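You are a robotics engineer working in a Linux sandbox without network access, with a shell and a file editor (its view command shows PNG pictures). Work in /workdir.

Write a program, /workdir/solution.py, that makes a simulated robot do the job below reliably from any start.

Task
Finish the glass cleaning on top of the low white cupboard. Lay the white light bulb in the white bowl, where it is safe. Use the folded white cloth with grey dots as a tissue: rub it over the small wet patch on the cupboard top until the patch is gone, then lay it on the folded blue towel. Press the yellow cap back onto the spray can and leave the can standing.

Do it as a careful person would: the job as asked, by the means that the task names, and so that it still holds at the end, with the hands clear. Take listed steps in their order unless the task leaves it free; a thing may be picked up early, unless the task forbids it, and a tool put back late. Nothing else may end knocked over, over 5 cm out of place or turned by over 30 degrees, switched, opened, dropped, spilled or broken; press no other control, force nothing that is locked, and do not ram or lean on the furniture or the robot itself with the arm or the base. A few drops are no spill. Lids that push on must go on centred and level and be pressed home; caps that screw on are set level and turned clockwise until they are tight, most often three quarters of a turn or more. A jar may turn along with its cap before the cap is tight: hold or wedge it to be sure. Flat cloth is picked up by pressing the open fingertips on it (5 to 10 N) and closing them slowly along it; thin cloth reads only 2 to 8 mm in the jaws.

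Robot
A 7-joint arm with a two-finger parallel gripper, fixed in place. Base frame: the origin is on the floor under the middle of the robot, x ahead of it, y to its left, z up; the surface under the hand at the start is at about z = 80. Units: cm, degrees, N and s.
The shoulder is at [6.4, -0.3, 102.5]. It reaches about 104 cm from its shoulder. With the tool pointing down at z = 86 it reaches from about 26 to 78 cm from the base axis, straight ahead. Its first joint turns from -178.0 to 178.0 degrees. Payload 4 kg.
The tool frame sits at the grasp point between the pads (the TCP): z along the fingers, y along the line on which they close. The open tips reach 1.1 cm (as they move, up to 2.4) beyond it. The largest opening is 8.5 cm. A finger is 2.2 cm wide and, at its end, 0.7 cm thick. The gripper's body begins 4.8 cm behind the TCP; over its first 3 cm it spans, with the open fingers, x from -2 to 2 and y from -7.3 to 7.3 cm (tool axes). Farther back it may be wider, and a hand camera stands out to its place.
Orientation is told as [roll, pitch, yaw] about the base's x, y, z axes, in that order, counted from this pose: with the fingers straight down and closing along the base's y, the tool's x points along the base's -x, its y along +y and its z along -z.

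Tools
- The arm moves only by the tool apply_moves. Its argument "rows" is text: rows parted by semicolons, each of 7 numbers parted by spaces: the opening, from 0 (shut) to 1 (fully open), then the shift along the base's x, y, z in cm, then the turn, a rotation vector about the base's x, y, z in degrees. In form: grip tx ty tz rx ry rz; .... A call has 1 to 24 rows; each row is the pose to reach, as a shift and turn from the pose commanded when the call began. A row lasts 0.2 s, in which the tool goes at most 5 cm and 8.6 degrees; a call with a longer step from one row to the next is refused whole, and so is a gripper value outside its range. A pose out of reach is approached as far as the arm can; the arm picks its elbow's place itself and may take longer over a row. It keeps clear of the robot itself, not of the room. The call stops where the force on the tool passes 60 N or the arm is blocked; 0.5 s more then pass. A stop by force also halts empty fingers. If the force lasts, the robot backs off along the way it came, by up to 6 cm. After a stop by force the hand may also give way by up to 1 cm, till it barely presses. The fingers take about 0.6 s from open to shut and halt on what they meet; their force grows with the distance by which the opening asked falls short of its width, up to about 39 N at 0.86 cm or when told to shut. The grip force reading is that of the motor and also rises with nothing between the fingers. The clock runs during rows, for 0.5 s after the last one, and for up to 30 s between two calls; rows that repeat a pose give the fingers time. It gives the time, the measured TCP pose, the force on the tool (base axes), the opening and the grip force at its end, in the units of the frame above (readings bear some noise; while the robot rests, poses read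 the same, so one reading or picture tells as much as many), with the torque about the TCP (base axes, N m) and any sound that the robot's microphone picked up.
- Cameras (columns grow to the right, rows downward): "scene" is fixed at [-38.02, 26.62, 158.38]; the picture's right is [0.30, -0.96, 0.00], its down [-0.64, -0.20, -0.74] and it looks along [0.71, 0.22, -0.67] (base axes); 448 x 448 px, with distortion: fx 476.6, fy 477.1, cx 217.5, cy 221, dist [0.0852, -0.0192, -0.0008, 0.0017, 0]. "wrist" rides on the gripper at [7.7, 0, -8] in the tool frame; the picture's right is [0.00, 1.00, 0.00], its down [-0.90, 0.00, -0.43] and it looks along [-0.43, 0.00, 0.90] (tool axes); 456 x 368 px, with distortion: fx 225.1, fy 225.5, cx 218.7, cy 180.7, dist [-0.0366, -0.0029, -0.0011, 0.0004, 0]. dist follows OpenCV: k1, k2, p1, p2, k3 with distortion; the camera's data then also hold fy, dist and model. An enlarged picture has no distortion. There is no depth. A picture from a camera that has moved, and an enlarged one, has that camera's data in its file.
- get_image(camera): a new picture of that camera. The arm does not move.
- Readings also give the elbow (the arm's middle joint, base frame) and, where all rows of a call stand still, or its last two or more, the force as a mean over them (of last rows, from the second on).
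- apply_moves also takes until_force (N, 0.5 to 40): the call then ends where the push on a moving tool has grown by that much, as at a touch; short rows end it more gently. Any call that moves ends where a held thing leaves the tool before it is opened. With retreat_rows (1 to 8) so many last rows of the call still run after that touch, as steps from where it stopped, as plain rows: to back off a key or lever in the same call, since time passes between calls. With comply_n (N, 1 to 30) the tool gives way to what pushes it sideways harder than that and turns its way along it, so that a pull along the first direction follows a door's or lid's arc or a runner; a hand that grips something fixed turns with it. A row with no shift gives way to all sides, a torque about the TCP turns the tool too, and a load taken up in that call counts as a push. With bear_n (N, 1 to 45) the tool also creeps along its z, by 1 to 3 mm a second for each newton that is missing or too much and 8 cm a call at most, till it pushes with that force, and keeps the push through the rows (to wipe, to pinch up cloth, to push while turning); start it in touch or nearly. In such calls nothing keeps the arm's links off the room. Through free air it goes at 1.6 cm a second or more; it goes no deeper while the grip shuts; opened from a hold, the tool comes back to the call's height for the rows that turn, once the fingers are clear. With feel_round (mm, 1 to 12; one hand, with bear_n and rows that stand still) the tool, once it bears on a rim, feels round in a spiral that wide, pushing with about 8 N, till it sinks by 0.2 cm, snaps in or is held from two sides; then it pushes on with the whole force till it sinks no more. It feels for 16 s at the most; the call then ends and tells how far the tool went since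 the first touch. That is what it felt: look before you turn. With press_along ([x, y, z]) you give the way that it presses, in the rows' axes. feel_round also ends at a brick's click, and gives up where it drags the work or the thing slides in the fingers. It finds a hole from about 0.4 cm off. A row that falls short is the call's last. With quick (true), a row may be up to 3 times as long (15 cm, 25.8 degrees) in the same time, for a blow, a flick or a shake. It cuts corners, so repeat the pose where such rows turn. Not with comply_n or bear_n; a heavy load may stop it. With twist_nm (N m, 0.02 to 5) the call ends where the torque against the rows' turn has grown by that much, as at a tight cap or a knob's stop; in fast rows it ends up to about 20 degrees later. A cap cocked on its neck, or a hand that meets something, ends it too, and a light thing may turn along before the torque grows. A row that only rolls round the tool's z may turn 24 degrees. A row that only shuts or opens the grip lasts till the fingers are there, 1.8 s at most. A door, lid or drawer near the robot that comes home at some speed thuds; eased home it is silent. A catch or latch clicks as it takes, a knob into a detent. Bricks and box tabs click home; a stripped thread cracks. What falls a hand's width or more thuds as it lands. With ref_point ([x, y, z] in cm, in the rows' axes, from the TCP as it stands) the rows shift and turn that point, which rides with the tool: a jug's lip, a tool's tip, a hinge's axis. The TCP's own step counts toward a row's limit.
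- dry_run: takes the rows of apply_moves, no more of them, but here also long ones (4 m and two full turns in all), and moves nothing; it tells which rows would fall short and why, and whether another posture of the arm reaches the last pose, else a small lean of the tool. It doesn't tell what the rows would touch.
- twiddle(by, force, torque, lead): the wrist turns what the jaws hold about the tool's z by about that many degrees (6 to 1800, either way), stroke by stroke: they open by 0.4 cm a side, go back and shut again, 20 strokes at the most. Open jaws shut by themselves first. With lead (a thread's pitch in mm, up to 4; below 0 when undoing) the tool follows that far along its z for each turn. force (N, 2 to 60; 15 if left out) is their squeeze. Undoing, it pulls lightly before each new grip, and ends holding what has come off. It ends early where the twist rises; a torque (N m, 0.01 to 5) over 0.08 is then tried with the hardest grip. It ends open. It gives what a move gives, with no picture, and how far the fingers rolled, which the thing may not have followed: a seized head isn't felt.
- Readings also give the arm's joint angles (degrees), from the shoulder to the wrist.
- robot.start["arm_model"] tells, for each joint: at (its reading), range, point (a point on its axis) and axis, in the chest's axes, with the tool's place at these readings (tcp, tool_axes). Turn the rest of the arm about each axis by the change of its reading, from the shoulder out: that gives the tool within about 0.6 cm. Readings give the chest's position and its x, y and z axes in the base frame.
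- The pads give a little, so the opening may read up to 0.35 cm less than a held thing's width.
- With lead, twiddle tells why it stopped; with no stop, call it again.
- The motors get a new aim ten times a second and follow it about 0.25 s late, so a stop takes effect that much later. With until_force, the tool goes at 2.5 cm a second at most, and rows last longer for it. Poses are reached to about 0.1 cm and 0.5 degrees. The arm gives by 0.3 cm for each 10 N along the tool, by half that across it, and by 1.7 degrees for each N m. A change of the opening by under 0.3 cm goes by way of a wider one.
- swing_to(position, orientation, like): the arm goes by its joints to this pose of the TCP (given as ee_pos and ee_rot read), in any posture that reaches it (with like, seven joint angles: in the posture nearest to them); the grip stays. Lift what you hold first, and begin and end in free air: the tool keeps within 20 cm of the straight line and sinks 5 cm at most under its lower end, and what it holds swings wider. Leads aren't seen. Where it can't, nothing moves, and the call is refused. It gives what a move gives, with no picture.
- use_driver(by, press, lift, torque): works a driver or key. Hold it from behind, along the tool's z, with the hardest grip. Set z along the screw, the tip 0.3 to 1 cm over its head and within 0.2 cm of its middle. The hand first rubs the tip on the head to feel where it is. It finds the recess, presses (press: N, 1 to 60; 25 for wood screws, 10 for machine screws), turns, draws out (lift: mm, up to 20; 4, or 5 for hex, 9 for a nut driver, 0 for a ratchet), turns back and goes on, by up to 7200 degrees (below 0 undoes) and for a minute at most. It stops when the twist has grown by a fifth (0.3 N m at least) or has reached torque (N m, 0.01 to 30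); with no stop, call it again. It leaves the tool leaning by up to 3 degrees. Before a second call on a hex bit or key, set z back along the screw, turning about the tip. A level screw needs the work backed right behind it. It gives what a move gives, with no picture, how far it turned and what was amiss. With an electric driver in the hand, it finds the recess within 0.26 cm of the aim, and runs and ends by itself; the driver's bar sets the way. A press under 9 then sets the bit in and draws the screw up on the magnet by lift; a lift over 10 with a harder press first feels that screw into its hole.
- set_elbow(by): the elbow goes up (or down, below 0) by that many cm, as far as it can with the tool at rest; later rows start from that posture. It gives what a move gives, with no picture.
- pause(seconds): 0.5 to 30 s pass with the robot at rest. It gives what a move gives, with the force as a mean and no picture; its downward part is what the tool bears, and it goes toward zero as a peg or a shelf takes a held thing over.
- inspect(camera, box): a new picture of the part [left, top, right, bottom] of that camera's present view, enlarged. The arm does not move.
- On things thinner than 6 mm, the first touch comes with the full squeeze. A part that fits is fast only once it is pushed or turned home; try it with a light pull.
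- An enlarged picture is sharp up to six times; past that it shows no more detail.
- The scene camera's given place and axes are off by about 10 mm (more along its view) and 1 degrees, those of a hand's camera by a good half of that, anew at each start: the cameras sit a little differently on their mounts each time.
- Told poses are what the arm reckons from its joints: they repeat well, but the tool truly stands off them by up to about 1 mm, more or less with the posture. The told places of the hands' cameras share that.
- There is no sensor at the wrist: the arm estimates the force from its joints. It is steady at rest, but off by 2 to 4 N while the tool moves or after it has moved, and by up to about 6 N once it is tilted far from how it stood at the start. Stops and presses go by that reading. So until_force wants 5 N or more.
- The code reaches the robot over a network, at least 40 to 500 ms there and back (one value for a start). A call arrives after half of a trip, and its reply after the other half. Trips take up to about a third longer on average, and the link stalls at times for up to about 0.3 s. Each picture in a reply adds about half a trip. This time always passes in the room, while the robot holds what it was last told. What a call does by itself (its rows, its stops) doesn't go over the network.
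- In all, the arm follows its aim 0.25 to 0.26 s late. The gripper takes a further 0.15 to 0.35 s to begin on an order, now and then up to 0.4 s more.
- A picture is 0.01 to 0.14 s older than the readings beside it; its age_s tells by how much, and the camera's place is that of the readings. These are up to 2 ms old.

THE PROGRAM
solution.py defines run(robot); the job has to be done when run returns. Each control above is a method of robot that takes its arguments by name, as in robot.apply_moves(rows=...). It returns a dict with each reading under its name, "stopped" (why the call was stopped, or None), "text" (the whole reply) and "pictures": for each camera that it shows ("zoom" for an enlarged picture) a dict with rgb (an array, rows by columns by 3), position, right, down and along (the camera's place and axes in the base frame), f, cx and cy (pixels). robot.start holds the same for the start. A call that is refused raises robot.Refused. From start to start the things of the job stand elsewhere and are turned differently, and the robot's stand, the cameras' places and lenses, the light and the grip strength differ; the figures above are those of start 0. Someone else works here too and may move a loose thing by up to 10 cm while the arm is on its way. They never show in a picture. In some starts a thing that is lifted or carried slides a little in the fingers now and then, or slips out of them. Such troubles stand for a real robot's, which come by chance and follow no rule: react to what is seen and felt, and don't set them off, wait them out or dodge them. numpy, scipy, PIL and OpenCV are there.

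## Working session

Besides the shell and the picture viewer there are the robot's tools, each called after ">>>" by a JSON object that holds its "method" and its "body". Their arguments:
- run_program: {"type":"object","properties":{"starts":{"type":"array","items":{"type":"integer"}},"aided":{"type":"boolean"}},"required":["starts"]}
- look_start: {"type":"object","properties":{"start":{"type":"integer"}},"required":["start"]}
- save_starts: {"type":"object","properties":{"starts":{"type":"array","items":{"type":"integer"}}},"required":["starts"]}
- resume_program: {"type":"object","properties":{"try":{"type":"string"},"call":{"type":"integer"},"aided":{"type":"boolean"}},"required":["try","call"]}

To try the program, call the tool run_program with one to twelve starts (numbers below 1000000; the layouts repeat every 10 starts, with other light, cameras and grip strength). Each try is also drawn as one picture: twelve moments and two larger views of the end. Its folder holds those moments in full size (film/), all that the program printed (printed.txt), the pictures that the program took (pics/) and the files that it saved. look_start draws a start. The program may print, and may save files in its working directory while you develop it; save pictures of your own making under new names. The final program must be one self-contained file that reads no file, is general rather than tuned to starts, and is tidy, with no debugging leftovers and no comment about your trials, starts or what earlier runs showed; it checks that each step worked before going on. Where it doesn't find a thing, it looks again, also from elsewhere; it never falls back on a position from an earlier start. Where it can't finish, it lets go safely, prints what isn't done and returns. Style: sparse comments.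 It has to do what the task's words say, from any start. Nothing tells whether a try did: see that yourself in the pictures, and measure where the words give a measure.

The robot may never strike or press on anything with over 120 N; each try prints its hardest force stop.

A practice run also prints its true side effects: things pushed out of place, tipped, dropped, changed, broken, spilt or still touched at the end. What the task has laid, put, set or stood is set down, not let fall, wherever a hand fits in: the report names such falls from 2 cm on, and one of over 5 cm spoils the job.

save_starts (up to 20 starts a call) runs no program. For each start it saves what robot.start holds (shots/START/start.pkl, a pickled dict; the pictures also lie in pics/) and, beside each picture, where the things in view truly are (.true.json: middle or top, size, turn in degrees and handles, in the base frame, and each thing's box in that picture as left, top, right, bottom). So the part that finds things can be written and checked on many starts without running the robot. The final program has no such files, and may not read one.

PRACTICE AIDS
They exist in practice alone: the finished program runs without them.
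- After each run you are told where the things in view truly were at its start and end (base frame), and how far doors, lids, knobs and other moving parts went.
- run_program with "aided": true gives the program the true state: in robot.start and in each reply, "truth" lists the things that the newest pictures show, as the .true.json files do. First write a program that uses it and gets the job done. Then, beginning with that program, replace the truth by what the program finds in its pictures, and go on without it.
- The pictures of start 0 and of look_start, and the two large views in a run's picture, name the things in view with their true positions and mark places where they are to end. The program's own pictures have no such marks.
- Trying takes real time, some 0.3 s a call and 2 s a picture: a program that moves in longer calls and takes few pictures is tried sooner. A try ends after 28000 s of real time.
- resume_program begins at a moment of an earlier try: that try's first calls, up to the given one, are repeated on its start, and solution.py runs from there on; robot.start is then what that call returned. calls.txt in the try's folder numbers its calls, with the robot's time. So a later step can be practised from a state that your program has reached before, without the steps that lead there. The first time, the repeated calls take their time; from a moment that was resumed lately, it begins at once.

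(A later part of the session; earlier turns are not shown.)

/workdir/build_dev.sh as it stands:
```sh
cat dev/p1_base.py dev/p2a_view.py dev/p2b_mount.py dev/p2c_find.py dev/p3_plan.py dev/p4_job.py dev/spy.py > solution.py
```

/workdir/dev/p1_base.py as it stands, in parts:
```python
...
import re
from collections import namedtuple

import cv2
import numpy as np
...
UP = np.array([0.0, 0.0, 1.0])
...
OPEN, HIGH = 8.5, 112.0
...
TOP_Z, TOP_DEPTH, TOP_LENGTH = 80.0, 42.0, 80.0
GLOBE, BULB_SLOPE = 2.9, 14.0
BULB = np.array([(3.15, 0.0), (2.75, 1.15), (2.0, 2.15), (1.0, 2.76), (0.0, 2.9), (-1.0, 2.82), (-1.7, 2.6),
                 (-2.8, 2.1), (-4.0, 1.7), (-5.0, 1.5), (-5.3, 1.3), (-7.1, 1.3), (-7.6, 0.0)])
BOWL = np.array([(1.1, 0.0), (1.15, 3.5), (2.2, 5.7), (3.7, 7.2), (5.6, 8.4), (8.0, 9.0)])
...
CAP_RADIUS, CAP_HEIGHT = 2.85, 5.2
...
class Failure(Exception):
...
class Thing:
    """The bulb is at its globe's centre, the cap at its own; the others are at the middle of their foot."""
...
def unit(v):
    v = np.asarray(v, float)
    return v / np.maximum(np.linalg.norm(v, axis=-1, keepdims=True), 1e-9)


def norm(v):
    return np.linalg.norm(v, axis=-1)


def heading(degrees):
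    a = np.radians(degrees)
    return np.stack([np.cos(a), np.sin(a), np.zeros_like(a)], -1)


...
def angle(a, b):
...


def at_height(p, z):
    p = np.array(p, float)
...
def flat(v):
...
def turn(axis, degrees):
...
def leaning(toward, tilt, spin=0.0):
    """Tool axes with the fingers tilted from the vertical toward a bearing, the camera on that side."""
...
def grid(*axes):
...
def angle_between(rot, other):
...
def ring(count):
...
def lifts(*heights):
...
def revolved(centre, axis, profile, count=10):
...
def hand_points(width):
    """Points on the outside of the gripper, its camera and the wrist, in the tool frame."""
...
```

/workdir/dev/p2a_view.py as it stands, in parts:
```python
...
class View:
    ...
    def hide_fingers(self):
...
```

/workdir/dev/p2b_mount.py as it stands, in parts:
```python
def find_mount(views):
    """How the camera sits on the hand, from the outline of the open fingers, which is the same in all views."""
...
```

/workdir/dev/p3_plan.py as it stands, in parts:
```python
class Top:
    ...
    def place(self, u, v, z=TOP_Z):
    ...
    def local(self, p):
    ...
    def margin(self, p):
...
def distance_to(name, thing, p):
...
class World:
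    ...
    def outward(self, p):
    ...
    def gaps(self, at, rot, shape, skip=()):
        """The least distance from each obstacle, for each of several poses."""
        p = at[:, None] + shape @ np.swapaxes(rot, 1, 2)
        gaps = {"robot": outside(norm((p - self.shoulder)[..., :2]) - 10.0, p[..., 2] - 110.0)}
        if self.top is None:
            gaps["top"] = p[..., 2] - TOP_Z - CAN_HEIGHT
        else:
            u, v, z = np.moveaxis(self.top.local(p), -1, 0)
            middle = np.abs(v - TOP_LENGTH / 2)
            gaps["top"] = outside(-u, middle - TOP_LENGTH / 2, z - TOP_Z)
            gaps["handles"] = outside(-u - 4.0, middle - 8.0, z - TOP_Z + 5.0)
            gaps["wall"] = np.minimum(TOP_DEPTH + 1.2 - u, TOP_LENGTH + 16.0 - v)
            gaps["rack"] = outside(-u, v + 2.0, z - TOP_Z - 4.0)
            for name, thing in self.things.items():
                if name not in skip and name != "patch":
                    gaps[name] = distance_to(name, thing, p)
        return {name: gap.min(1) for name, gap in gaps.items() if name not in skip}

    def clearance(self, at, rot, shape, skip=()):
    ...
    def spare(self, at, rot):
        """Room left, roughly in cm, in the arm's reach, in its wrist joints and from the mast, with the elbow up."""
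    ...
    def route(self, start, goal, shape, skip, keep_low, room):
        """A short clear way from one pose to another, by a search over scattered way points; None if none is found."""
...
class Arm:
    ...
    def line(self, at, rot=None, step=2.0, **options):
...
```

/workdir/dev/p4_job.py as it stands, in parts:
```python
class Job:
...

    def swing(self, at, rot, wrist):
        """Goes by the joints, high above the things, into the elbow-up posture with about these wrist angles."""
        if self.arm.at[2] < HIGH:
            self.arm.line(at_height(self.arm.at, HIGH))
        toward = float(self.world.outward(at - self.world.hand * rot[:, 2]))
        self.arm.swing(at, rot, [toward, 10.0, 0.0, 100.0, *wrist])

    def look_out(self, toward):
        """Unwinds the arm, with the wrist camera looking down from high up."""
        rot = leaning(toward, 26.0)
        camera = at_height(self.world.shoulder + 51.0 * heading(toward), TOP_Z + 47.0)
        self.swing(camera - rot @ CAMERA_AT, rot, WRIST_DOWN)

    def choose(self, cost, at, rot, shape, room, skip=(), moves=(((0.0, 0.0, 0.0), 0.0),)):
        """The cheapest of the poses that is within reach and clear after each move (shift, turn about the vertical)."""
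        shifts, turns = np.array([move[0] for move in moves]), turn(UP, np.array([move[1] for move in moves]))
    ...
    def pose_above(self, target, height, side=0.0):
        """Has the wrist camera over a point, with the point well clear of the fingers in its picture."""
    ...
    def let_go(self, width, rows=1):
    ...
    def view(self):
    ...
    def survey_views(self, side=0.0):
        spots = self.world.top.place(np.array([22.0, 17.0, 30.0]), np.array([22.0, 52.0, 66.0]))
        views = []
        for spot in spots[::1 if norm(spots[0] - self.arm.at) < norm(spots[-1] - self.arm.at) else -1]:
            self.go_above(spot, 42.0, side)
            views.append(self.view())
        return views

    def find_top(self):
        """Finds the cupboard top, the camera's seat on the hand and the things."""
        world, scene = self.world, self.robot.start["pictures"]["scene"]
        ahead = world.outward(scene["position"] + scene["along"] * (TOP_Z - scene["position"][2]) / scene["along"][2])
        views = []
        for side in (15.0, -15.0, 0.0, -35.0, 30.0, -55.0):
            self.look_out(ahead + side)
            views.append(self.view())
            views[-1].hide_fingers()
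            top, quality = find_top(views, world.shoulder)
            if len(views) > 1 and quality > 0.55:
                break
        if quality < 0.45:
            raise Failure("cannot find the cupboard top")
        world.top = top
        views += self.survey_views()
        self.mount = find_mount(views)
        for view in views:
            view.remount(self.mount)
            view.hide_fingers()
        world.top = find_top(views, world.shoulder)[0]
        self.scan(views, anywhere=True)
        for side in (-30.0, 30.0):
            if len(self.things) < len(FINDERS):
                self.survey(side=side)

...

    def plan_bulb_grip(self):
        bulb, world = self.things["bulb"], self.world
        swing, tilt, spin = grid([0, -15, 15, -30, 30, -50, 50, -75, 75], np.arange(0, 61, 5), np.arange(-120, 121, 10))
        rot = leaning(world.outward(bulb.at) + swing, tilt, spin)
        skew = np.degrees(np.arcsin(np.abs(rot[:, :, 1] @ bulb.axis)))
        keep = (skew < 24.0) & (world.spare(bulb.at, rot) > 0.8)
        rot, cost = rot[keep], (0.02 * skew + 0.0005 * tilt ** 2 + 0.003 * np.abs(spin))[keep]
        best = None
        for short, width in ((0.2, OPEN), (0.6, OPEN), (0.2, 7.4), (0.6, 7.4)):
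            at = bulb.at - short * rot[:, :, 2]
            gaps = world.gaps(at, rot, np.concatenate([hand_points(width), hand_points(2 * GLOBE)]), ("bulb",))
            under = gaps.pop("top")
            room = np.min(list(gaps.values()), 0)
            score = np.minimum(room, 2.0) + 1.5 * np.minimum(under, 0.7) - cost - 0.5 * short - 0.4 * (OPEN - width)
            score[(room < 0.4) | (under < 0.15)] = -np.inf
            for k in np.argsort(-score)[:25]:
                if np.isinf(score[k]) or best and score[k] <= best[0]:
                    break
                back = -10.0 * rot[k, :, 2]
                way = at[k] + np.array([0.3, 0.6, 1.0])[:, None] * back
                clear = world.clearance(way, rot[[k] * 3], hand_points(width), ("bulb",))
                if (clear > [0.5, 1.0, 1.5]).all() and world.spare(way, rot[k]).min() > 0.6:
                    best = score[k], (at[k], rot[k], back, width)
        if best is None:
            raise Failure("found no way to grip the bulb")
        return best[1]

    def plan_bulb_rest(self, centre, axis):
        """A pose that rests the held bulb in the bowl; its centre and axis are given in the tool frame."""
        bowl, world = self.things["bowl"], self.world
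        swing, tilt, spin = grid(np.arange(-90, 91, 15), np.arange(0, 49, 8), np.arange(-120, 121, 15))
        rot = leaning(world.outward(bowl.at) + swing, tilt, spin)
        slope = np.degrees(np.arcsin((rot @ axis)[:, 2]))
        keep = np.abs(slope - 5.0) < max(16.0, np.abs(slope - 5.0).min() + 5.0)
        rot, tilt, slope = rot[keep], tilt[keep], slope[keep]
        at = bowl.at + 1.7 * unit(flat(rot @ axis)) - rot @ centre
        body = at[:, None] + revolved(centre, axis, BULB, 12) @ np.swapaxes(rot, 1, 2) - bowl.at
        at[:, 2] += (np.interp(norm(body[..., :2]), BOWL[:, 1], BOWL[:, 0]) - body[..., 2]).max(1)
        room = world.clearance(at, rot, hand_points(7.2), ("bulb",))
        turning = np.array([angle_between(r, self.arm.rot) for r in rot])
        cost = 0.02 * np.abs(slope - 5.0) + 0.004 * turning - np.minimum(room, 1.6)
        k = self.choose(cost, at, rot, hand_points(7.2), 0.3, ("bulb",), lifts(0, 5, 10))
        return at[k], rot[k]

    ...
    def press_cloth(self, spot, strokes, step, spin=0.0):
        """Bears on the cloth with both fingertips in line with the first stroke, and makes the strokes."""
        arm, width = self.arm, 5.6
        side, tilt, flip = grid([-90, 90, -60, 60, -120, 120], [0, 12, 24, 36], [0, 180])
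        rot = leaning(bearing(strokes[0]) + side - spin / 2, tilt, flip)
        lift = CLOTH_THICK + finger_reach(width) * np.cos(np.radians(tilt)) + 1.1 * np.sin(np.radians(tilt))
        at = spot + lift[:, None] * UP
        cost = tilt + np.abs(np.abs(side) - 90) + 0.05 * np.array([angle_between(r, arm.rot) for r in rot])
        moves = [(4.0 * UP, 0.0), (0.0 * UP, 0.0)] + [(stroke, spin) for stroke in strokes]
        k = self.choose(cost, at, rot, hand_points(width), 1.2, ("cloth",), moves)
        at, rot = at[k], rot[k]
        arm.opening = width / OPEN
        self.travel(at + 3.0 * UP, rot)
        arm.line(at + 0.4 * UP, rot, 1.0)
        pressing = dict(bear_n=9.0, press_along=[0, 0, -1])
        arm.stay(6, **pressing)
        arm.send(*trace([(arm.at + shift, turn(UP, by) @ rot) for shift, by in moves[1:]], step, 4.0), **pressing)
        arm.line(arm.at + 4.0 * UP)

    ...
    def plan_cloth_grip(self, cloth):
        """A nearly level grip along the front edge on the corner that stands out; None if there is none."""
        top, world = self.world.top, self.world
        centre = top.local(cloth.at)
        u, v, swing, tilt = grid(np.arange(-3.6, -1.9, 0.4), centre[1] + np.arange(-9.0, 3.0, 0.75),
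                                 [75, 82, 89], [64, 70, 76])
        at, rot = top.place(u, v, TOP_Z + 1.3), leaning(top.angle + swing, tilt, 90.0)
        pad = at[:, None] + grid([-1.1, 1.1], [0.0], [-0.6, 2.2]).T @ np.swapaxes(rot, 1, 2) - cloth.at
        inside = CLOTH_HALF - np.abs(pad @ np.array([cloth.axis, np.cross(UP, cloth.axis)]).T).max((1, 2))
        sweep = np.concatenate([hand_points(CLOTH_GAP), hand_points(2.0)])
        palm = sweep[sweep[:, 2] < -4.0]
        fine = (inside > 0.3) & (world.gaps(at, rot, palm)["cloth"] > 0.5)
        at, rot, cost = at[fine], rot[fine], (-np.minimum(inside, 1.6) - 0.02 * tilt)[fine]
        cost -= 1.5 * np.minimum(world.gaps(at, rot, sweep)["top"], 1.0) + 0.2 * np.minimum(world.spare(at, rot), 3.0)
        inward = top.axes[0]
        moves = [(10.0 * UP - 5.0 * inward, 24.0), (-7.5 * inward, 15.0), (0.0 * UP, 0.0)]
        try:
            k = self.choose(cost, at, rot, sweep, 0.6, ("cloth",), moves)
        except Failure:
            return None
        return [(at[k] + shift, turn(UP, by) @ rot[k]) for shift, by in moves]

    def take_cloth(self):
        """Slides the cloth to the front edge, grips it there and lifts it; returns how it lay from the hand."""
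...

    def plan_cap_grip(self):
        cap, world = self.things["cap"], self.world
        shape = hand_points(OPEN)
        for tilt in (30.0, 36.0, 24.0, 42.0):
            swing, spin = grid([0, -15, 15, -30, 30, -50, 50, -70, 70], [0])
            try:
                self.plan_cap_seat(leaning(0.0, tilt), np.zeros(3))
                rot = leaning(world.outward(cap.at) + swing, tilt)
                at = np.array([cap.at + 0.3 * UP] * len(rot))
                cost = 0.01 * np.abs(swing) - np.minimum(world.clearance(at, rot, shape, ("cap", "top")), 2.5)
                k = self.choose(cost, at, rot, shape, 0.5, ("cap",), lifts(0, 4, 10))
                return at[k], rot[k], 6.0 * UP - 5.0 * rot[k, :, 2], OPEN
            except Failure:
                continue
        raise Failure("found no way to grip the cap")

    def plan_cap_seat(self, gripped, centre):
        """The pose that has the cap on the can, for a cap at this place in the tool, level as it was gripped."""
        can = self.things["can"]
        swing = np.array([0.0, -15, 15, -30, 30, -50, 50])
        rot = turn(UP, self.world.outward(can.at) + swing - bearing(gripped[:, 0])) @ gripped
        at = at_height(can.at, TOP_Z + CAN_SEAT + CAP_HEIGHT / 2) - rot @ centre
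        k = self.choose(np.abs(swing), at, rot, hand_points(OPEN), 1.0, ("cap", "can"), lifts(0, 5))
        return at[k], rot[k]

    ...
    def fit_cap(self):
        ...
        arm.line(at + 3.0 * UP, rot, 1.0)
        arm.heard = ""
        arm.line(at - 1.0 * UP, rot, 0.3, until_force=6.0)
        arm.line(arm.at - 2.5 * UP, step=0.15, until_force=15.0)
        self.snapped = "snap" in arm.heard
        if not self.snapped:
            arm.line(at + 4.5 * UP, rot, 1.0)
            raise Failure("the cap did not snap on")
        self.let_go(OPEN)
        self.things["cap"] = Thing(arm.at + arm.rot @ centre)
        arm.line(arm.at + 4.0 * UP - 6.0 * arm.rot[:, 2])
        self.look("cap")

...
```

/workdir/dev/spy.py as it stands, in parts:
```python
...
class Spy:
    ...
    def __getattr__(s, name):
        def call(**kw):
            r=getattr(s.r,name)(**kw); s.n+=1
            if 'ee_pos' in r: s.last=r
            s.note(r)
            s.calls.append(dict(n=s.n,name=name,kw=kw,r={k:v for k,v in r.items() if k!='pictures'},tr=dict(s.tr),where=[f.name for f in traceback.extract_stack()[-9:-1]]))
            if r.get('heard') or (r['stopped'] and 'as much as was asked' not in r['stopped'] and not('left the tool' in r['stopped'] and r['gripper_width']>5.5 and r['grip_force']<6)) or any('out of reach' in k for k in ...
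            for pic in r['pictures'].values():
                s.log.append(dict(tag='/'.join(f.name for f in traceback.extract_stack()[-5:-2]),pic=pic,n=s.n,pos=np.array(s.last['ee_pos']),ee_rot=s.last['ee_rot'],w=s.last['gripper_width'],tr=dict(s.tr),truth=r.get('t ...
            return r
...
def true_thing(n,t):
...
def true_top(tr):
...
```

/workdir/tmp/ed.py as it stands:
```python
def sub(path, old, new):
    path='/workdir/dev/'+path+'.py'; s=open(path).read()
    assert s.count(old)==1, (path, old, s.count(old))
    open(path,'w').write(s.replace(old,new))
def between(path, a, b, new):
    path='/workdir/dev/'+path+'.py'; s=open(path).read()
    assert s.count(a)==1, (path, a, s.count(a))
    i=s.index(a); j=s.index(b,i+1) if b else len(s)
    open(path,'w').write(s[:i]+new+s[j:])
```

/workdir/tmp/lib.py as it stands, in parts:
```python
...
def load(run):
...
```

```bash
cd /workdir && python3 - <<'E'
exec(open('/workdir/tmp/ed.py').read())
between('p4_job','        views = []\n        for side in (15.0','        self.mount = find_mount(views)','''        views, middles = [], []
        for side in (15.0, -15.0, 0.0, -35.0, 30.0, -55.0):
            self.look_out(ahead + side)
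            views.append(self.view())
            views[-1].hide_fingers()
            top, quality = find_top(views, world.shoulder)
            middles.append(top.place(TOP_DEPTH / 2, TOP_LENGTH / 2))
            if len(views) > 1 and norm(middles[-1] - middles[-2]) < 3.0 and quality > 0.35:
                break
        else:
            raise Failure("cannot find the cupboard top")
        world.top = top
        views += self.survey_views()
''')
between('p4_job','    def swing(self','    def look_out(','''    def swing(self, at, rot, wrist):
        """Goes by the joints, high above the things, to or near a pose, elbow up and with about these wrist angles."""
        arm, shoulder = self.arm, self.world.shoulder
        if arm.at[2] < HIGH:
            arm.line(at_height(arm.at, HIGH))
        for aside, lift, swivel in itertools.product((0.0, -12.0, -25.0), (0.0, 5.0), (0.0, -25.0)):
            goal = shoulder + turn(UP, aside) @ (at - shoulder) + lift * UP, turn(UP, aside) @ rot
            toward = float(self.world.outward(goal[0] - self.world.hand * goal[1][:, 2]))
            try:
                return arm.swing(*goal, [toward + swivel / 2, 10.0, swivel, 100.0, *wrist])
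            except self.robot.Refused:
                continue
        raise Failure("the arm cannot swing there")

''')
sub('p3_plan','TOP_DEPTH + 1.2 - u','TOP_DEPTH + 1.0 - u')
between('p4_job','    def plan_bulb_grip(','    def plan_bulb_rest(','''    def plan_bulb_grip(self):
        """Across the globe. In a tight spot the hand opens less, stops short or comes in off centre."""
        bulb, world = self.things["bulb"], self.world
        swing, tilt, spin = grid([0, -15, 15, -30, 30, -50, 50, -75, 75], np.arange(0, 61, 5), np.arange(-120, 121, 10))
        rot = leaning(world.outward(bulb.at) + swing, tilt, spin)
        skew = np.degrees(np.arcsin(np.abs(rot[:, :, 1] @ bulb.axis)))
        cost = 0.02 * skew + 0.05 * np.maximum(skew - 24.0, 0) + 0.0005 * tilt ** 2 + 0.003 * np.abs(spin)
        keep = (skew < 36.0) & (world.spare(bulb.at, rot) > 0.8)
        rot, cost, best = rot[keep], cost[keep], (-np.inf, None)
        for short, (width, aside) in itertools.product((0.2, 0.6), ((OPEN, 0), (7.4, 0), (7.2, -0.35), (7.2, 0.35), (6.6, 0))):
            flaw = 0.5 * short + 0.4 * (OPEN - width) + abs(aside)
            if best[0] > 2.6 - flaw:
                continue
            at = bulb.at + rot @ [0.0, aside, -short]
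            gaps = world.gaps(at, rot, np.concatenate([hand_points(width), hand_points(2 * GLOBE)]), ("bulb",))
            under = gaps.pop("top")
            room = np.min(list(gaps.values()), 0)
            score = np.minimum(room, 2.0) + 3.0 * np.minimum(room - 0.6, 0) + 1.5 * np.minimum(under, 0.7) - cost - flaw
            score[(room < 0.0) | (under < 0.15)] = -np.inf
            for k in np.argsort(-score)[:25]:
                if score[k] <= best[0]:
                    break
                back = -10.0 * rot[k, :, 2]
                way = at[k] + np.array([0.3, 0.6, 1.0])[:, None] * back
                clear = world.clearance(way, rot[[k] * 3], hand_points(width), ("bulb",))
                if (clear > [0.5, 1.0, 1.5]).all() and world.spare(way, rot[k]).min() > 0.6:
                    best = score[k], (at[k], rot[k], back, width)
        if best[1] is None:
            raise Failure("found no way to grip the bulb")
        return best[1]

''')
sub('spy','''            r=getattr(s.r,name)(**kw); s.n+=1
''','''            try: r=getattr(s.r,name)(**kw); s.n+=1
            except s.Refused as e: print('  refused after call',s.n,name,str(e)[:60],{k:np.round(v).tolist() for k,v in kw.items() if k!='rows'},np.round(s.last['joint angles'])); raise
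''')
E
cat > tmp/t5.py <<'E'
exec(open('/workdir/tmp/lib.py').read())
NAMES = {'light bulb':'bulb','serving bowl':'bowl','folded cleaning cloth':'cloth','folded hand towel':'towel','furniture polish can':'can','lid':'cap'}
rng=np.random.default_rng(int(sys.argv[2]) if len(sys.argv)>2 else 0)
WHO=sys.argv[3].split(',') if len(sys.argv)>3 else ['bulb','bulb','can','cap','bowl']
def setup(s,move):
    st=pickle.load(open(f'shots/{s}/start.pkl','rb')); tr={NAMES[t['name']]:t for t in json.load(open(f'shots/{s}/pics/000_scene.true.json'))['things'] if t['name'] in NAMES}
    job=Job(NS(start=st,Refused=Exception)); job.world.top=top=true_top(tr)
    for n,t in tr.items(): job.things[n]=true_thing(n,t)
    job.things['cap']=Thing(top.place(32.9,36,82.6)); note=''
    if move:
        name=rng.choice(WHO); th=job.things[name]
        for _ in range(200):
            at=th.at+rng.uniform(3,10)*heading(rng.uniform(0,360)); axis=turn(UP,rng.uniform(-30,30))@th.axis
            pts={'bulb':lambda:revolved(at,axis,BULB),'can':lambda:at+UP*3+2.8*ring(12),'cap':lambda:at+2.85*ring(12),'bowl':lambda:np.concatenate([at+UP*h+r*ring(24) for h,r in BOWL])}[name]()
            if top.margin(pts).min()>0.5 and min(distance_to(n,t,pts).min() for n,t in job.things.items() if n!=name)>1.5: break
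        job.things[name]=Thing(at,axis); note=f'{name}->{top.local(at)[:2].round(1)}'
    return job,note
def rt(job,a,b,shape,skip=(),low=0.):
    t=time.time(); w=next(filter(None,(job.world.route(a,b,shape,skip,low,room) for room in (2.5,1.8,1.0))),None)
    if w is None: raise Failure('no route')
    return f"{len(w)-2}v z{max(p[2] for p,_ in w):.0f}"
for k in range(int(sys.argv[1])):
    s=k%10; job,note=setup(s,k>=10); top=job.world.top; out=[]; W=job.world
    try:
        b=job.things['bulb']; look=job.pose_above(b.at,22.); t=time.time()
        at,rot,back,w=job.plan_bulb_grip(); g=W.gaps(at[None],rot[None],hand_points(w),('bulb',)); u=g.pop('top')[0]
        out.append('%.1fs tilt %.0f w%.1f skew %.0f off %s room %.1f under %.1f'%(time.time()-t,angle(rot[:,2],-UP),w,90-angle(rot[:,1],b.axis),((at-b.at)@rot)[1:],min(g.values())[0],u)); out.append(rt(job,look,(at+back,rot),hand_points(w)))
        job.arm.at,job.arm.rot=at,rot; c=(b.at-at)@rot*[1,0,1]; ax=b.axis@rot
        a2,r2=job.plan_bulb_rest(c,ax)
        out.append(rt(job,(at+1.5*UP+0.1*back,rot),(a2+9*UP,r2),np.concatenate([hand_points(5.8),revolved(c,ax,BULB)]),('bulb',),1.0))
    except Failure as e: out.append('BULB FAIL '+str(e)+str(top.local(b.at).round(1)))
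    job.things['bulb']=Thing(job.things['bowl'].at+4*UP,heading(0.))
    try:
        cap=job.things['cap']; look=job.pose_above(cap.at,22.)
        at,rot,back,w=job.plan_cap_grip(); out.append('| cap tilt %.0f'%angle(rot[:,2],-UP)); out.append(rt(job,look,(at+back,rot),hand_points(w)))
        c=(cap.at-at)@rot; load=revolved(c,rot[2],[(-2.6,CAP_RADIUS),(2.6,CAP_RADIUS)]); a2,r2=job.plan_cap_seat(rot,c)
        out.append(rt(job,(at+4*UP,rot),(a2+5*UP-7*unit(flat(r2[:,0])),r2),np.concatenate([hand_points(5.6),load]),('cap',),1.0))
    except Failure as e: out.append('CAP FAIL '+str(e)+str(top.local(job.things['can'].at).round(1)))
    print(s,note,'  '.join(out),flush=True)
E
OMP_NUM_THREADS=1 timeout 550 python3 tmp/t5.py 60 1
```

```text
0  1.9s tilt 20 w7.4 skew -2 off [-0.  -0.2] room 1.5 under 1.3  0v z95  4v z94  | cap tilt 30  0v z94  4v z105
1  0.2s tilt 15 w8.5 skew -1 off [-0.  -0.2] room 6.5 under 1.5  0v z94  5v z94  | cap tilt 30  0v z94  5v z105
2  0.4s tilt 35 w8.5 skew 17 off [ 0.  -0.2] room 2.1 under 1.5  0v z94  4v z94  | cap tilt 30  0v z94  3v z105
3  0.4s tilt 20 w8.5 skew -2 off [-0.  -0.2] room 3.6 under 1.7  1v z94  3v z94  | cap tilt 30  0v z94  5v z105
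4  0.7s tilt 15 w8.5 skew -1 off [-0.  -0.2] room 12.8 under 1.8  0v z94  6v z95  | cap tilt 30  0v z94  3v z105
5  0.2s tilt 25 w8.5 skew -1 off [-0.  -0.2] room 3.0 under 1.6  1v z94  3v z97  | cap tilt 30  0v z94  3v z104
6  0.2s tilt 20 w8.5 skew 5 off [ 0.  -0.2] room 4.6 under 1.7  0v z94  5v z94  | cap tilt 30  0v z94  4v z105
7  3.1s tilt 25 w6.6 skew -4 off [ 0.  -0.6] room 0.5 under 0.2  0v z94  4v z95  | cap tilt 30  0v z94  4v z105
8  2.7s tilt 40 w8.5 skew -18 off [ 0.  -0.6] room 1.6 under 1.3  2v z104  5v z94  | cap tilt 30  0v z94  4v z104
9  1.0s tilt 40 w8.5 skew -33 off [-0.  -0.6] room 0.9 under 1.8  0v z94  4v z95  | cap tilt 30  0v z94  4v z104
0 can->[28.2 58.6] BULB FAIL found no way to grip the bulb[32.9 64.3 82.9]  | cap tilt 30  0v z94  3v z104
1 can->[25.2 51.3] 0.2s tilt 15 w8.5 skew -1 off [-0.  -0.2] room 3.3 under 1.5  0v z94  3v z94  | cap tilt 30  0v z94  5v z105
2 bowl->[33.5 22.5] 0.4s tilt 35 w8.5 skew 17 off [ 0.  -0.2] room 2.1 under 1.5  0v z94  4v z94  | cap tilt 30  0v z94  4v z105
3 cap->[36.1 35.5] 0.4s tilt 20 w8.5 skew -2 off [-0.  -0.2] room 3.6 under 1.7  1v z94  3v z94  | cap tilt 30  0v z94  4v z104
4 can->[38.1 51.4] 0.7s tilt 15 w8.5 skew -1 off [-0.  -0.2] room 12.8 under 1.8  0v z94  7v z95  | cap tilt 36  0v z94  3v z104
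5 bowl->[35.3 10.1] 0.2s tilt 25 w8.5 skew -1 off [-0.  -0.2] room 3.0 under 1.6  1v z94  3v z96  | cap tilt 30  0v z94  3v z104
6 cap->[28.8 29.4] 0.2s tilt 20 w8.5 skew 5 off [ 0.  -0.2] room 4.6 under 1.7  0v z94  5v z94  CAP FAIL found no way to grip the cap[35.3 53.7 80. ]
7 bowl->[32.7 22.7] 3.1s tilt 25 w6.6 skew -4 off [ 0.  -0.6] room 0.5 under 0.2  0v z94  4v z95  CAP FAIL found no way to grip the cap[35.7 46.3 80. ]
8 bulb->[36.3 56.1] 0.9s tilt 30 w8.5 skew -7 off [ 0.  -0.2] room 1.7 under 1.6  0v z95  4v z94  | cap tilt 30  0v z94  3v z105
9 bulb->[37.4 71.5] 0.3s tilt 35 w8.5 skew -13 off [ 0.  -0.2] room 2.0 under 1.5  0v z94  5v z94  | cap tilt 30  0v z94  4v z104
0 cap->[36.1 30. ] 1.6s tilt 20 w7.4 skew -2 off [-0.  -0.2] room 1.5 under 1.3  0v z95  4v z94  | cap tilt 30  0v z94  5v z105
1 can->[27.3 54.3] 0.3s tilt 15 w8.5 skew -5 off [ 0.  -0.2] room 2.7 under 1.2  2v z94  5v z95  | cap tilt 30  0v z94  3v z105
2 bowl->[37.1 16.2] 0.6s tilt 35 w8.5 skew 17 off [ 0.  -0.2] room 2.1 under 1.5  0v z94  6v z95  | cap tilt 30  0v z94  3v z105
3 bulb->[35.3 65.3] 0.4s tilt 30 w8.5 skew 9 off [ 0.  -0.2] room 2.1 under 1.6  0v z94  4v z95  | cap tilt 30  0v z94  5v z105
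4 cap->[31.3 31.6] 0.7s tilt 15 w8.5 skew -1 off [-0.  -0.2] room 12.8 under 1.8  0v z94  6v z95  | cap tilt 30  0v z94  3v z104
5 bowl->[23.5 17. ] 0.2s tilt 25 w8.5 skew -1 off [-0.  -0.2] room 3.0 under 1.6  1v z94  BULB FAIL found no pose that is clear and within reach[30.3 70.1 82.9]  | cap tilt 30  0v z94  3v z104
6 cap->[29.7 30.7] 0.2s tilt 20 w8.5 skew 5 off [ 0.  -0.2] room 4.6 under 1.7  0v z94  5v z94  CAP FAIL found no way to grip the cap[35.3 53.7 80. ]
7 can->[37.4 41.5] 3.5s tilt 40 w8.5 skew 33 off [ 0.  -0.6] room 0.6 under 1.8  0v z94  BULB FAIL found no pose that is clear and within reach[38.1 58.7 82.9]  | cap tilt 36  0v z94  2v z104
8 bowl->[35.3  8.7] 3.0s tilt 40 w8.5 skew -18 off [ 0.  -0.6] room 1.6 under 1.3  2v z104  6v z94  | cap tilt 30  0v z94  4v z104
9 cap->[32.3 43.3] 1.0s tilt 40 w8.5 skew -33 off [-0.  -0.6] room 0.9 under 1.8  0v z94  4v z95  | cap tilt 30  0v z94  3v z104
0 bulb->[29.1 66.8] 0.5s tilt 10 w8.5 skew -11 off [ 0.  -0.2] room 2.0 under 1.3  0v z94  7v z94  | cap tilt 30  0v z94  4v z105
1 bulb->[26.6 72.4] 0.2s tilt 20 w8.5 skew 1 off [-0.  -0.2] room 9.4 under 1.4  0v z94  4v z94  | cap tilt 30  0v z94  5v z105
2 can->[28.9 48.1] 0.4s tilt 35 w8.5 skew 17 off [ 0.  -0.2] room 2.1 under 1.5  0v z94  4v z94  | cap tilt 30  0v z94  5v z105
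3 bowl->[42.8 17.1] 0.6s tilt 20 w8.5 skew -2 off [-0.  -0.2] room 3.6 under 1.7  1v z94  BULB FAIL found no pose that is clear and within reach[26.1 63.  82.9]  | cap tilt 30  0v z94  5v z105
4 cap->[32.2 31.7] 0.7s tilt 15 w8.5 skew -1 off [-0.  -0.2] room 12.8 under 1.8  0v z94  6v z95  | cap tilt 30  0v z94  4v z105
5 can->[35.5 57.3] 0.3s tilt 20 w8.5 skew -6 off [-0.  -0.2] room 3.2 under 1.4  0v z94  5v z94  | cap tilt 30  0v z94  4v z104
6 can->[31.5 45.9] 0.3s tilt 20 w8.5 skew 5 off [ 0.  -0.2] room 4.7 under 1.7  0v z94  5v z94  | cap tilt 30  0v z94  4v z105
7 bulb->[35.3 57.3] 2.7s tilt 15 w8.5 skew 10 off [-0.  -0.6] room 1.6 under 1.3  1v z94  5v z95  | cap tilt 30  0v z94  3v z105
8 bowl->[27.5 21.1] 3.1s tilt 40 w8.5 skew -18 off [ 0.  -0.6] room 1.6 under 1.3  2v z104  4v z96  | cap tilt 24  0v z94  3v z104
9 bulb->[38.6 69. ] 2.0s tilt 40 w8.5 skew -25 off [ 0.  -0.6] room 2.3 under 1.3  0v z94  4v z95  | cap tilt 30  0v z94  4v z104
0 bowl->[29.7 18.2] 2.4s tilt 20 w7.4 skew -2 off [-0.  -0.2] room 1.5 under 1.3  0v z95  5v z95  | cap tilt 30  0v z94  5v z105
1 bulb->[27.1 59.4] 0.6s tilt 5 w8.5 skew 4 off [-0.  -0.2] room 3.1 under 1.7  2v z95  3v z95  | cap tilt 30  0v z94  3v z105
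2 bulb->[33.5 70.5] 0.5s tilt 20 w8.5 skew 8 off [ 0.  -0.6] room 3.3 under 1.3  0v z94  4v z97  | cap tilt 30  0v z94  3v z105
3 bowl->[34.9 22.1] 0.4s tilt 20 w8.5 skew -2 off [-0.  -0.2] room 3.6 under 1.7  1v z94  3v z94  CAP FAIL found no way to grip the cap[27.2 45.9 80. ]
4 bulb->[16.  68.6] 0.9s tilt 0 w8.5 skew -1 off [ 0.  -0.2] room 9.6 under 2.0  0v z94  6v z94  | cap tilt 30  0v z94  3v z105
5 cap->[30.1 40.7] 0.2s tilt 25 w8.5 skew -1 off [-0.  -0.2] room 3.0 under 1.6  1v z94  3v z97  | cap tilt 30  0v z94  3v z104
6 bulb->[27.  65.4] 0.3s tilt 10 w8.5 skew 3 off [ 0.  -0.2] room 4.4 under 1.7  0v z94  5v z94  | cap tilt 30  0v z94  4v z105
7 bowl->[35.7  6.9] 4.1s tilt 25 w6.6 skew -4 off [ 0.  -0.6] room 0.5 under 0.2  0v z94  6v z94  | cap tilt 30  0v z94  4v z105
8 bulb->[33.6 54. ] 1.6s tilt 30 w8.5 skew -25 off [-0.  -0.2] room 1.9 under 1.6  0v z95  4v z94  | cap tilt 30  0v z94  3v z105
9 bowl->[40.5 20.5] 1.1s tilt 40 w8.5 skew -33 off [-0.  -0.6] room 0.9 under 1.8  0v z94  BULB FAIL found no pose that is clear and within reach[39.2 76.  82.9]  | cap tilt 30  0v z94  3v z104
0 bulb->[29.2 66.8] 0.5s tilt 10 w8.5 skew -4 off [-0.  -0.2] room 2.0 under 1.3  0v z94  6v z94  | cap tilt 30  0v z94  4v z105
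1 bulb->[24.9 61.2] 0.6s tilt 5 w8.5 skew -3 off [ 0.  -0.2] room 5.0 under 1.9  0v z94  5v z95  | cap tilt 30  0v z94  5v z105
2 bulb->[33.6 72.5] 0.2s tilt 25 w8.5 skew 4 off [-0.  -0.2] room 3.8 under 1.6  0v z94  5v z95  | cap tilt 30  0v z94  3v z105
3 can->[33.5 45.4] 0.5s tilt 20 w8.5 skew -2 off [-0.  -0.2] room 5.8 under 1.7  0v z94  3v z95  | cap tilt 30  0v z94  4v z105
4 bulb->[25.2 75.5] 0.6s tilt 15 w8.5 skew -1 off [-0.  -0.2] room 10.4 under 1.5  0v z94  6v z95  | cap tilt 30  0v z94  3v z105
5 bowl->[31.9 10.6] 0.3s tilt 25 w8.5 skew -1 off [-0.  -0.2] room 3.0 under 1.6  1v z94  2v z96  | cap tilt 30  0v z94  3v z104
6 bulb->[30.4 75.2] 0.3s tilt 30 w8.5 skew 11 off [-0.  -0.2] room 8.1 under 1.6  0v z94  5v z94  | cap tilt 30  0v z94  4v z105
7 bulb->[32.  58.8] 0.5s tilt 15 w8.5 skew 9 off [-0.  -0.2] room 2.9 under 1.3  1v z94  4v z95  | cap tilt 30  0v z94  3v z105
8 cap->[38.3 30.3] 2.8s tilt 40 w8.5 skew -18 off [ 0.  -0.6] room 1.6 under 1.3  2v z104  5v z94  CAP FAIL found no way to grip the cap[29.3 44.5 80. ]
9 bulb->[32.7 69.9] 0.3s tilt 20 w8.5 skew -6 off [ 0.  -0.2] room 3.4 under 1.4  0v z94  4v z96  | cap tilt 30  0v z94  4v z104
```

```bash
cd /workdir && python3 - <<'E'
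exec(open('/workdir/tmp/ed.py').read())
sub('p4_job','''        keep = np.abs(slope - 5.0) < max(16.0, np.abs(slope - 5.0).min() + 5.0)
''','''        keep = np.abs(slope - 5.0) < 40.0
''')
sub('p4_job','cost = 0.02 * np.abs(slope - 5.0) + 0.004','cost = 0.002 * (slope - 5.0) ** 2 + 0.004')
sub('p4_job','rot, tilt, slope = rot[keep], tilt[keep], slope[keep]','rot, slope = rot[keep], slope[keep]')
sub('p4_job','turning = np.array([angle_between(r, self.arm.rot) for r in rot])','turning = angle_between(rot, self.arm.rot)')
sub('p4_job','0.05 * np.array([angle_between(r, arm.rot) for r in rot])','0.05 * angle_between(rot, arm.rot)')
between('p4_job','    def plan_cap_grip(','    def plan_cap_seat(','''    def plan_cap_grip(self):
        """The fingers close on a level line, and lean as far as the arm needs to reach the top of the can."""
        cap, world = self.things["cap"], self.world
        tilts = [tilt for tilt in (12.0, 18.0, 24.0, 30.0, 36.0, 42.0, 48.0) if self.can_seat(leaning(0.0, tilt))]
        for width, lift, room in ((OPEN, 0.3, 1.0), (7.2, 0.3, 0.7), (6.8, 1.0, 0.2)):
            swing, tilt = grid(np.arange(-120, 121, 10), tilts or [30.0])
            rot = leaning(world.outward(cap.at) + swing, tilt)
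            at, shape = np.tile(cap.at + lift * UP, (len(rot), 1)), hand_points(width)
            cost = 0.01 * np.abs(swing) + 0.04 * np.abs(tilt - 30.0)
            cost -= np.minimum(world.clearance(at, rot, shape, ("cap", "top")), 2.5)
            with suppress(Failure):
                k = self.choose(cost, at, rot, shape, room, ("cap", "top"), lifts(0, 4, 10))
                return at[k], rot[k], 6.0 * UP - 5.0 * rot[k, :, 2], width
        raise Failure("found no way to grip the cap")

    def can_seat(self, gripped):
        with suppress(Failure):
            return self.plan_cap_seat(gripped, np.zeros(3))

''')
sub('p4_job','''            try:
                return arm.swing(*goal, [toward + swivel / 2, 10.0, swivel, 100.0, *wrist])
            except self.robot.Refused:
                continue
''','''            with suppress(self.robot.Refused):
                return arm.swing(*goal, [toward + swivel / 2, 10.0, swivel, 100.0, *wrist])
''')
sub('p4_job','''        try:
            k = self.choose(cost, at, rot, sweep, 0.6, ("cloth",), moves)
        except Failure:
            return None
        return [(at[k] + shift, turn(UP, by) @ rot[k]) for shift, by in moves]
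''','''        with suppress(Failure):
            k = self.choose(cost, at, rot, sweep, 0.6, ("cloth",), moves)
            return [(at[k] + shift, turn(UP, by) @ rot[k]) for shift, by in moves]
''')
sub('p1_base','from collections import namedtuple\n','from collections import namedtuple\nfrom contextlib import suppress\n')
sub('p4_job','at, rot, hand_points(OPEN), 1.0, ("cap", "can"), lifts(0, 5))','at, rot, hand_points(7.5), 0.7, ("cap", "can"), lifts(0, 5))')
sub('p4_job','''        self.let_go(OPEN)
        self.things["cap"]''','''        self.let_go(7.5)
        self.things["cap"]''')
E
sed -i 's/top.margin(pts).min()>0.5 and min/top.margin(pts).min()>(-.9 if name=="bowl" else 0.5) and min/; s/>1.5: break/>1.0: break\n        else: at,axis=th.at,th.axis/' tmp/t5.py; sed -i "s/out.append('| cap tilt %.0f'%angle(rot\[:,2\],-UP))/out.append('| cap tilt %.0f w%.1f swing %.0f'%(angle(rot[:,2],-UP),w,bearing(rot[:,0])-W.outward(at)))/; s/a2,r2=job.plan_bulb_rest(c,ax)/a2,r2=job.plan_bulb_rest(c,ax); out.append('slope %.0f'%(90-angle(r2@ax,UP)))/" tmp/t5.py
(OMP_NUM_THREADS=1 timeout 550 python3 tmp/t5.py 70 2 cap,can,bowl,cap > tmp/o1.txt &  OMP_NUM_THREADS=1 timeout 550 python3 tmp/t5.py 90 3 bulb > tmp/o2.txt; wait); head -10 tmp/o1.txt; cat tmp/o1.txt tmp/o2.txt | wc -l; grep -h "FAIL\|w6\|w7" tmp/o1.txt tmp/o2.txt | cut -c1-200
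```

```text
0  1.8s tilt 20 w7.4 skew -2 off [-0.  -0.2] room 1.5 under 1.3  0v z95  slope 18  4v z94  | cap tilt 30 w8.5 swing -20  0v z94  4v z105
1  0.2s tilt 15 w8.5 skew -1 off [-0.  -0.2] room 6.5 under 1.5  0v z94  slope 15  5v z94  | cap tilt 30 w8.5 swing 0  0v z94  5v z105
2  0.4s tilt 35 w8.5 skew 17 off [ 0.  -0.2] room 2.1 under 1.5  0v z94  slope 12  4v z94  | cap tilt 30 w8.5 swing -20  0v z94  3v z105
3  0.4s tilt 20 w8.5 skew -2 off [-0.  -0.2] room 3.6 under 1.7  1v z94  slope 18  3v z94  | cap tilt 30 w8.5 swing 40  0v z94  3v z104
4  0.6s tilt 15 w8.5 skew -1 off [-0.  -0.2] room 12.8 under 1.8  0v z94  slope 21  6v z95  | cap tilt 36 w8.5 swing 40  0v z94  3v z104
5  0.2s tilt 25 w8.5 skew -1 off [-0.  -0.2] room 3.0 under 1.6  1v z94  slope 13  3v z97  | cap tilt 30 w8.5 swing 0  0v z94  3v z104
6  0.2s tilt 20 w8.5 skew 5 off [ 0.  -0.2] room 4.6 under 1.7  0v z94  slope 18  5v z94  | cap tilt 30 w8.5 swing 0  0v z94  4v z105
7  3.4s tilt 25 w6.6 skew -4 off [ 0.  -0.6] room 0.5 under 0.2  0v z94  slope 17  4v z95  | cap tilt 30 w8.5 swing 0  0v z94  4v z105
8  2.8s tilt 40 w8.5 skew -18 off [ 0.  -0.6] room 1.6 under 1.3  2v z104  slope 10  5v z94  | cap tilt 30 w8.5 swing 50  0v z94  4v z104
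9  1.0s tilt 40 w8.5 skew -33 off [-0.  -0.6] room 0.9 under 1.8  0v z94  slope 11  4v z95  | cap tilt 30 w8.5 swing -10  0v z94  4v z104
160
0  1.8s tilt 20 w7.4 skew -2 off [-0.  -0.2] room 1.5 under 1.3  0v z95  slope 18  4v z94  | cap tilt 30 w8.5 swing -20  0v z94  4v z105
7  3.4s tilt 25 w6.6 skew -4 off [ 0.  -0.6] room 0.5 under 0.2  0v z94  slope 17  4v z95  | cap tilt 30 w8.5 swing 0  0v z94  4v z105
0 cap->[31.  31.3] 1.6s tilt 20 w7.4 skew -2 off [-0.  -0.2] room 1.5 under 1.3  0v z95  slope 18  4v z94  | cap tilt 24 w8.5 swing -120  0v z94  4v z105
4 cap->[38.  31.8] 0.7s tilt 15 w8.5 skew -1 off [-0.  -0.2] room 12.8 under 1.8  0v z94  slope 21  6v z95  | cap tilt 36 w7.2 swing -30  0v z94  4v z105
7 bowl->[33.4 11.7] 3.9s tilt 25 w6.6 skew -4 off [ 0.  -0.6] room 0.5 under 0.2  0v z94  slope 17  6v z95  | cap tilt 30 w8.5 swing 0  0v z94  4v z105
0 cap->[35.6 28.9] 1.5s tilt 20 w7.4 skew -2 off [-0.  -0.2] room 1.5 under 1.3  0v z95  slope 18  4v z94  | cap tilt 30 w7.2 swing -80  0v z94  5v z105
7 cap->[30.  34.3] 4.0s tilt 25 w6.6 skew -4 off [ 0.  -0.6] room 0.5 under 0.2  0v z94  slope 17  4v z95  | cap tilt 24 w8.5 swing -0  0v z94  4v z105
7 cap->[29.2 33.9] 3.5s tilt 25 w6.6 skew -4 off [ 0.  -0.6] room 0.5 under 0.2  0v z94  slope 17  4v z95  | cap tilt 24 w8.5 swing 0  0v z94  4v z104
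8 cap->[36.8 29.3] 2.9s tilt 40 w8.5 skew -18 off [ 0.  -0.6] room 1.6 under 1.3  2v z104  slope 10  5v z94  | cap tilt 30 w6.8 swing -60  0v z94  4v z106
0 bowl->[33.3  8.8] 2.0s tilt 20 w7.4 skew -2 off [-0.  -0.2] room 1.5 under 1.3  0v z95  slope 18  6v z95  | cap tilt 30 w8.5 swing -20  0v z94  4v z105
7 bowl->[33.   8.8] 3.5s tilt 25 w6.6 skew -4 off [ 0.  -0.6] room 0.5 under 0.2  0v z94  slope 17  6v z95  | cap tilt 30 w8.5 swing 0  0v z94  4v z105
8 cap->[35.2 41.2] 2.9s tilt 40 w8.5 skew -18 off [ 0.  -0.6] room 1.6 under 1.3  2v z104  slope 10  5v z94  CAP FAIL found no way to grip the cap[29.3 44.5 80. ]
0 cap->[32.2 41.4] 2.1s tilt 20 w7.4 skew -2 off [-0.  -0.2] room 1.5 under 1.3  0v z95  slope 18  4v z94  | cap tilt 30 w8.5 swing 10  0v z94  5v z105
7 can->[31.4 44.6] 3.9s tilt 30 w7.4 skew 33 off [-0.  -0.6] room 0.7 under 0.9  1v z94  slope 25  5v z95  | cap tilt 30 w8.5 swing 40  0v z94  4v z105
3 cap->[34.9 42.3] 0.5s tilt 20 w8.5 skew -2 off [-0.  -0.2] room 3.6 under 1.7  1v z94  slope 18  3v z94  | cap tilt 30 w7.2 swing 70  0v z94  4v z104
7 can->[32.2 48.2] 4.0s tilt 25 w6.6 skew -4 off [ 0.  -0.6] room 0.5 under 0.2  0v z95  slope 17  4v z95  | cap tilt 30 w8.5 swing 0  0v z94  4v z104
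0  1.7s tilt 20 w7.4 skew -2 off [-0.  -0.2] room 1.5 under 1.3  0v z95  slope 18  4v z94  | cap tilt 30 w8.5 swing -20  0v z94  4v z105
7  3.9s tilt 25 w6.6 skew -4 off [ 0.  -0.6] room 0.5 under 0.2  0v z94  slope 17  4v z95  | cap tilt 30 w8.5 swing 0  0v z94  4v z105
7 bulb->[38.1 67.1] 2.4s tilt 40 w7.2 skew 33 off [-0.35 -0.6 ] room 0.5 under 0.5  0v z94  slope 28  5v z96  | cap tilt 30 w8.5 swing 0  0v z94  4v z105
8 bulb->[32.6 51.1] 5.0s tilt 35 w7.2 skew -29 off [-0.35 -0.6 ] room 0.2 under 1.5  0v z94  slope 14  5v z94  | cap tilt 30 w8.5 swing 50  0v z94  3v z105
```

```bash
cd /workdir && sh build_dev.sh && python3 -c "exec(open('solution.py').read())"
```

```text
(no output)
```

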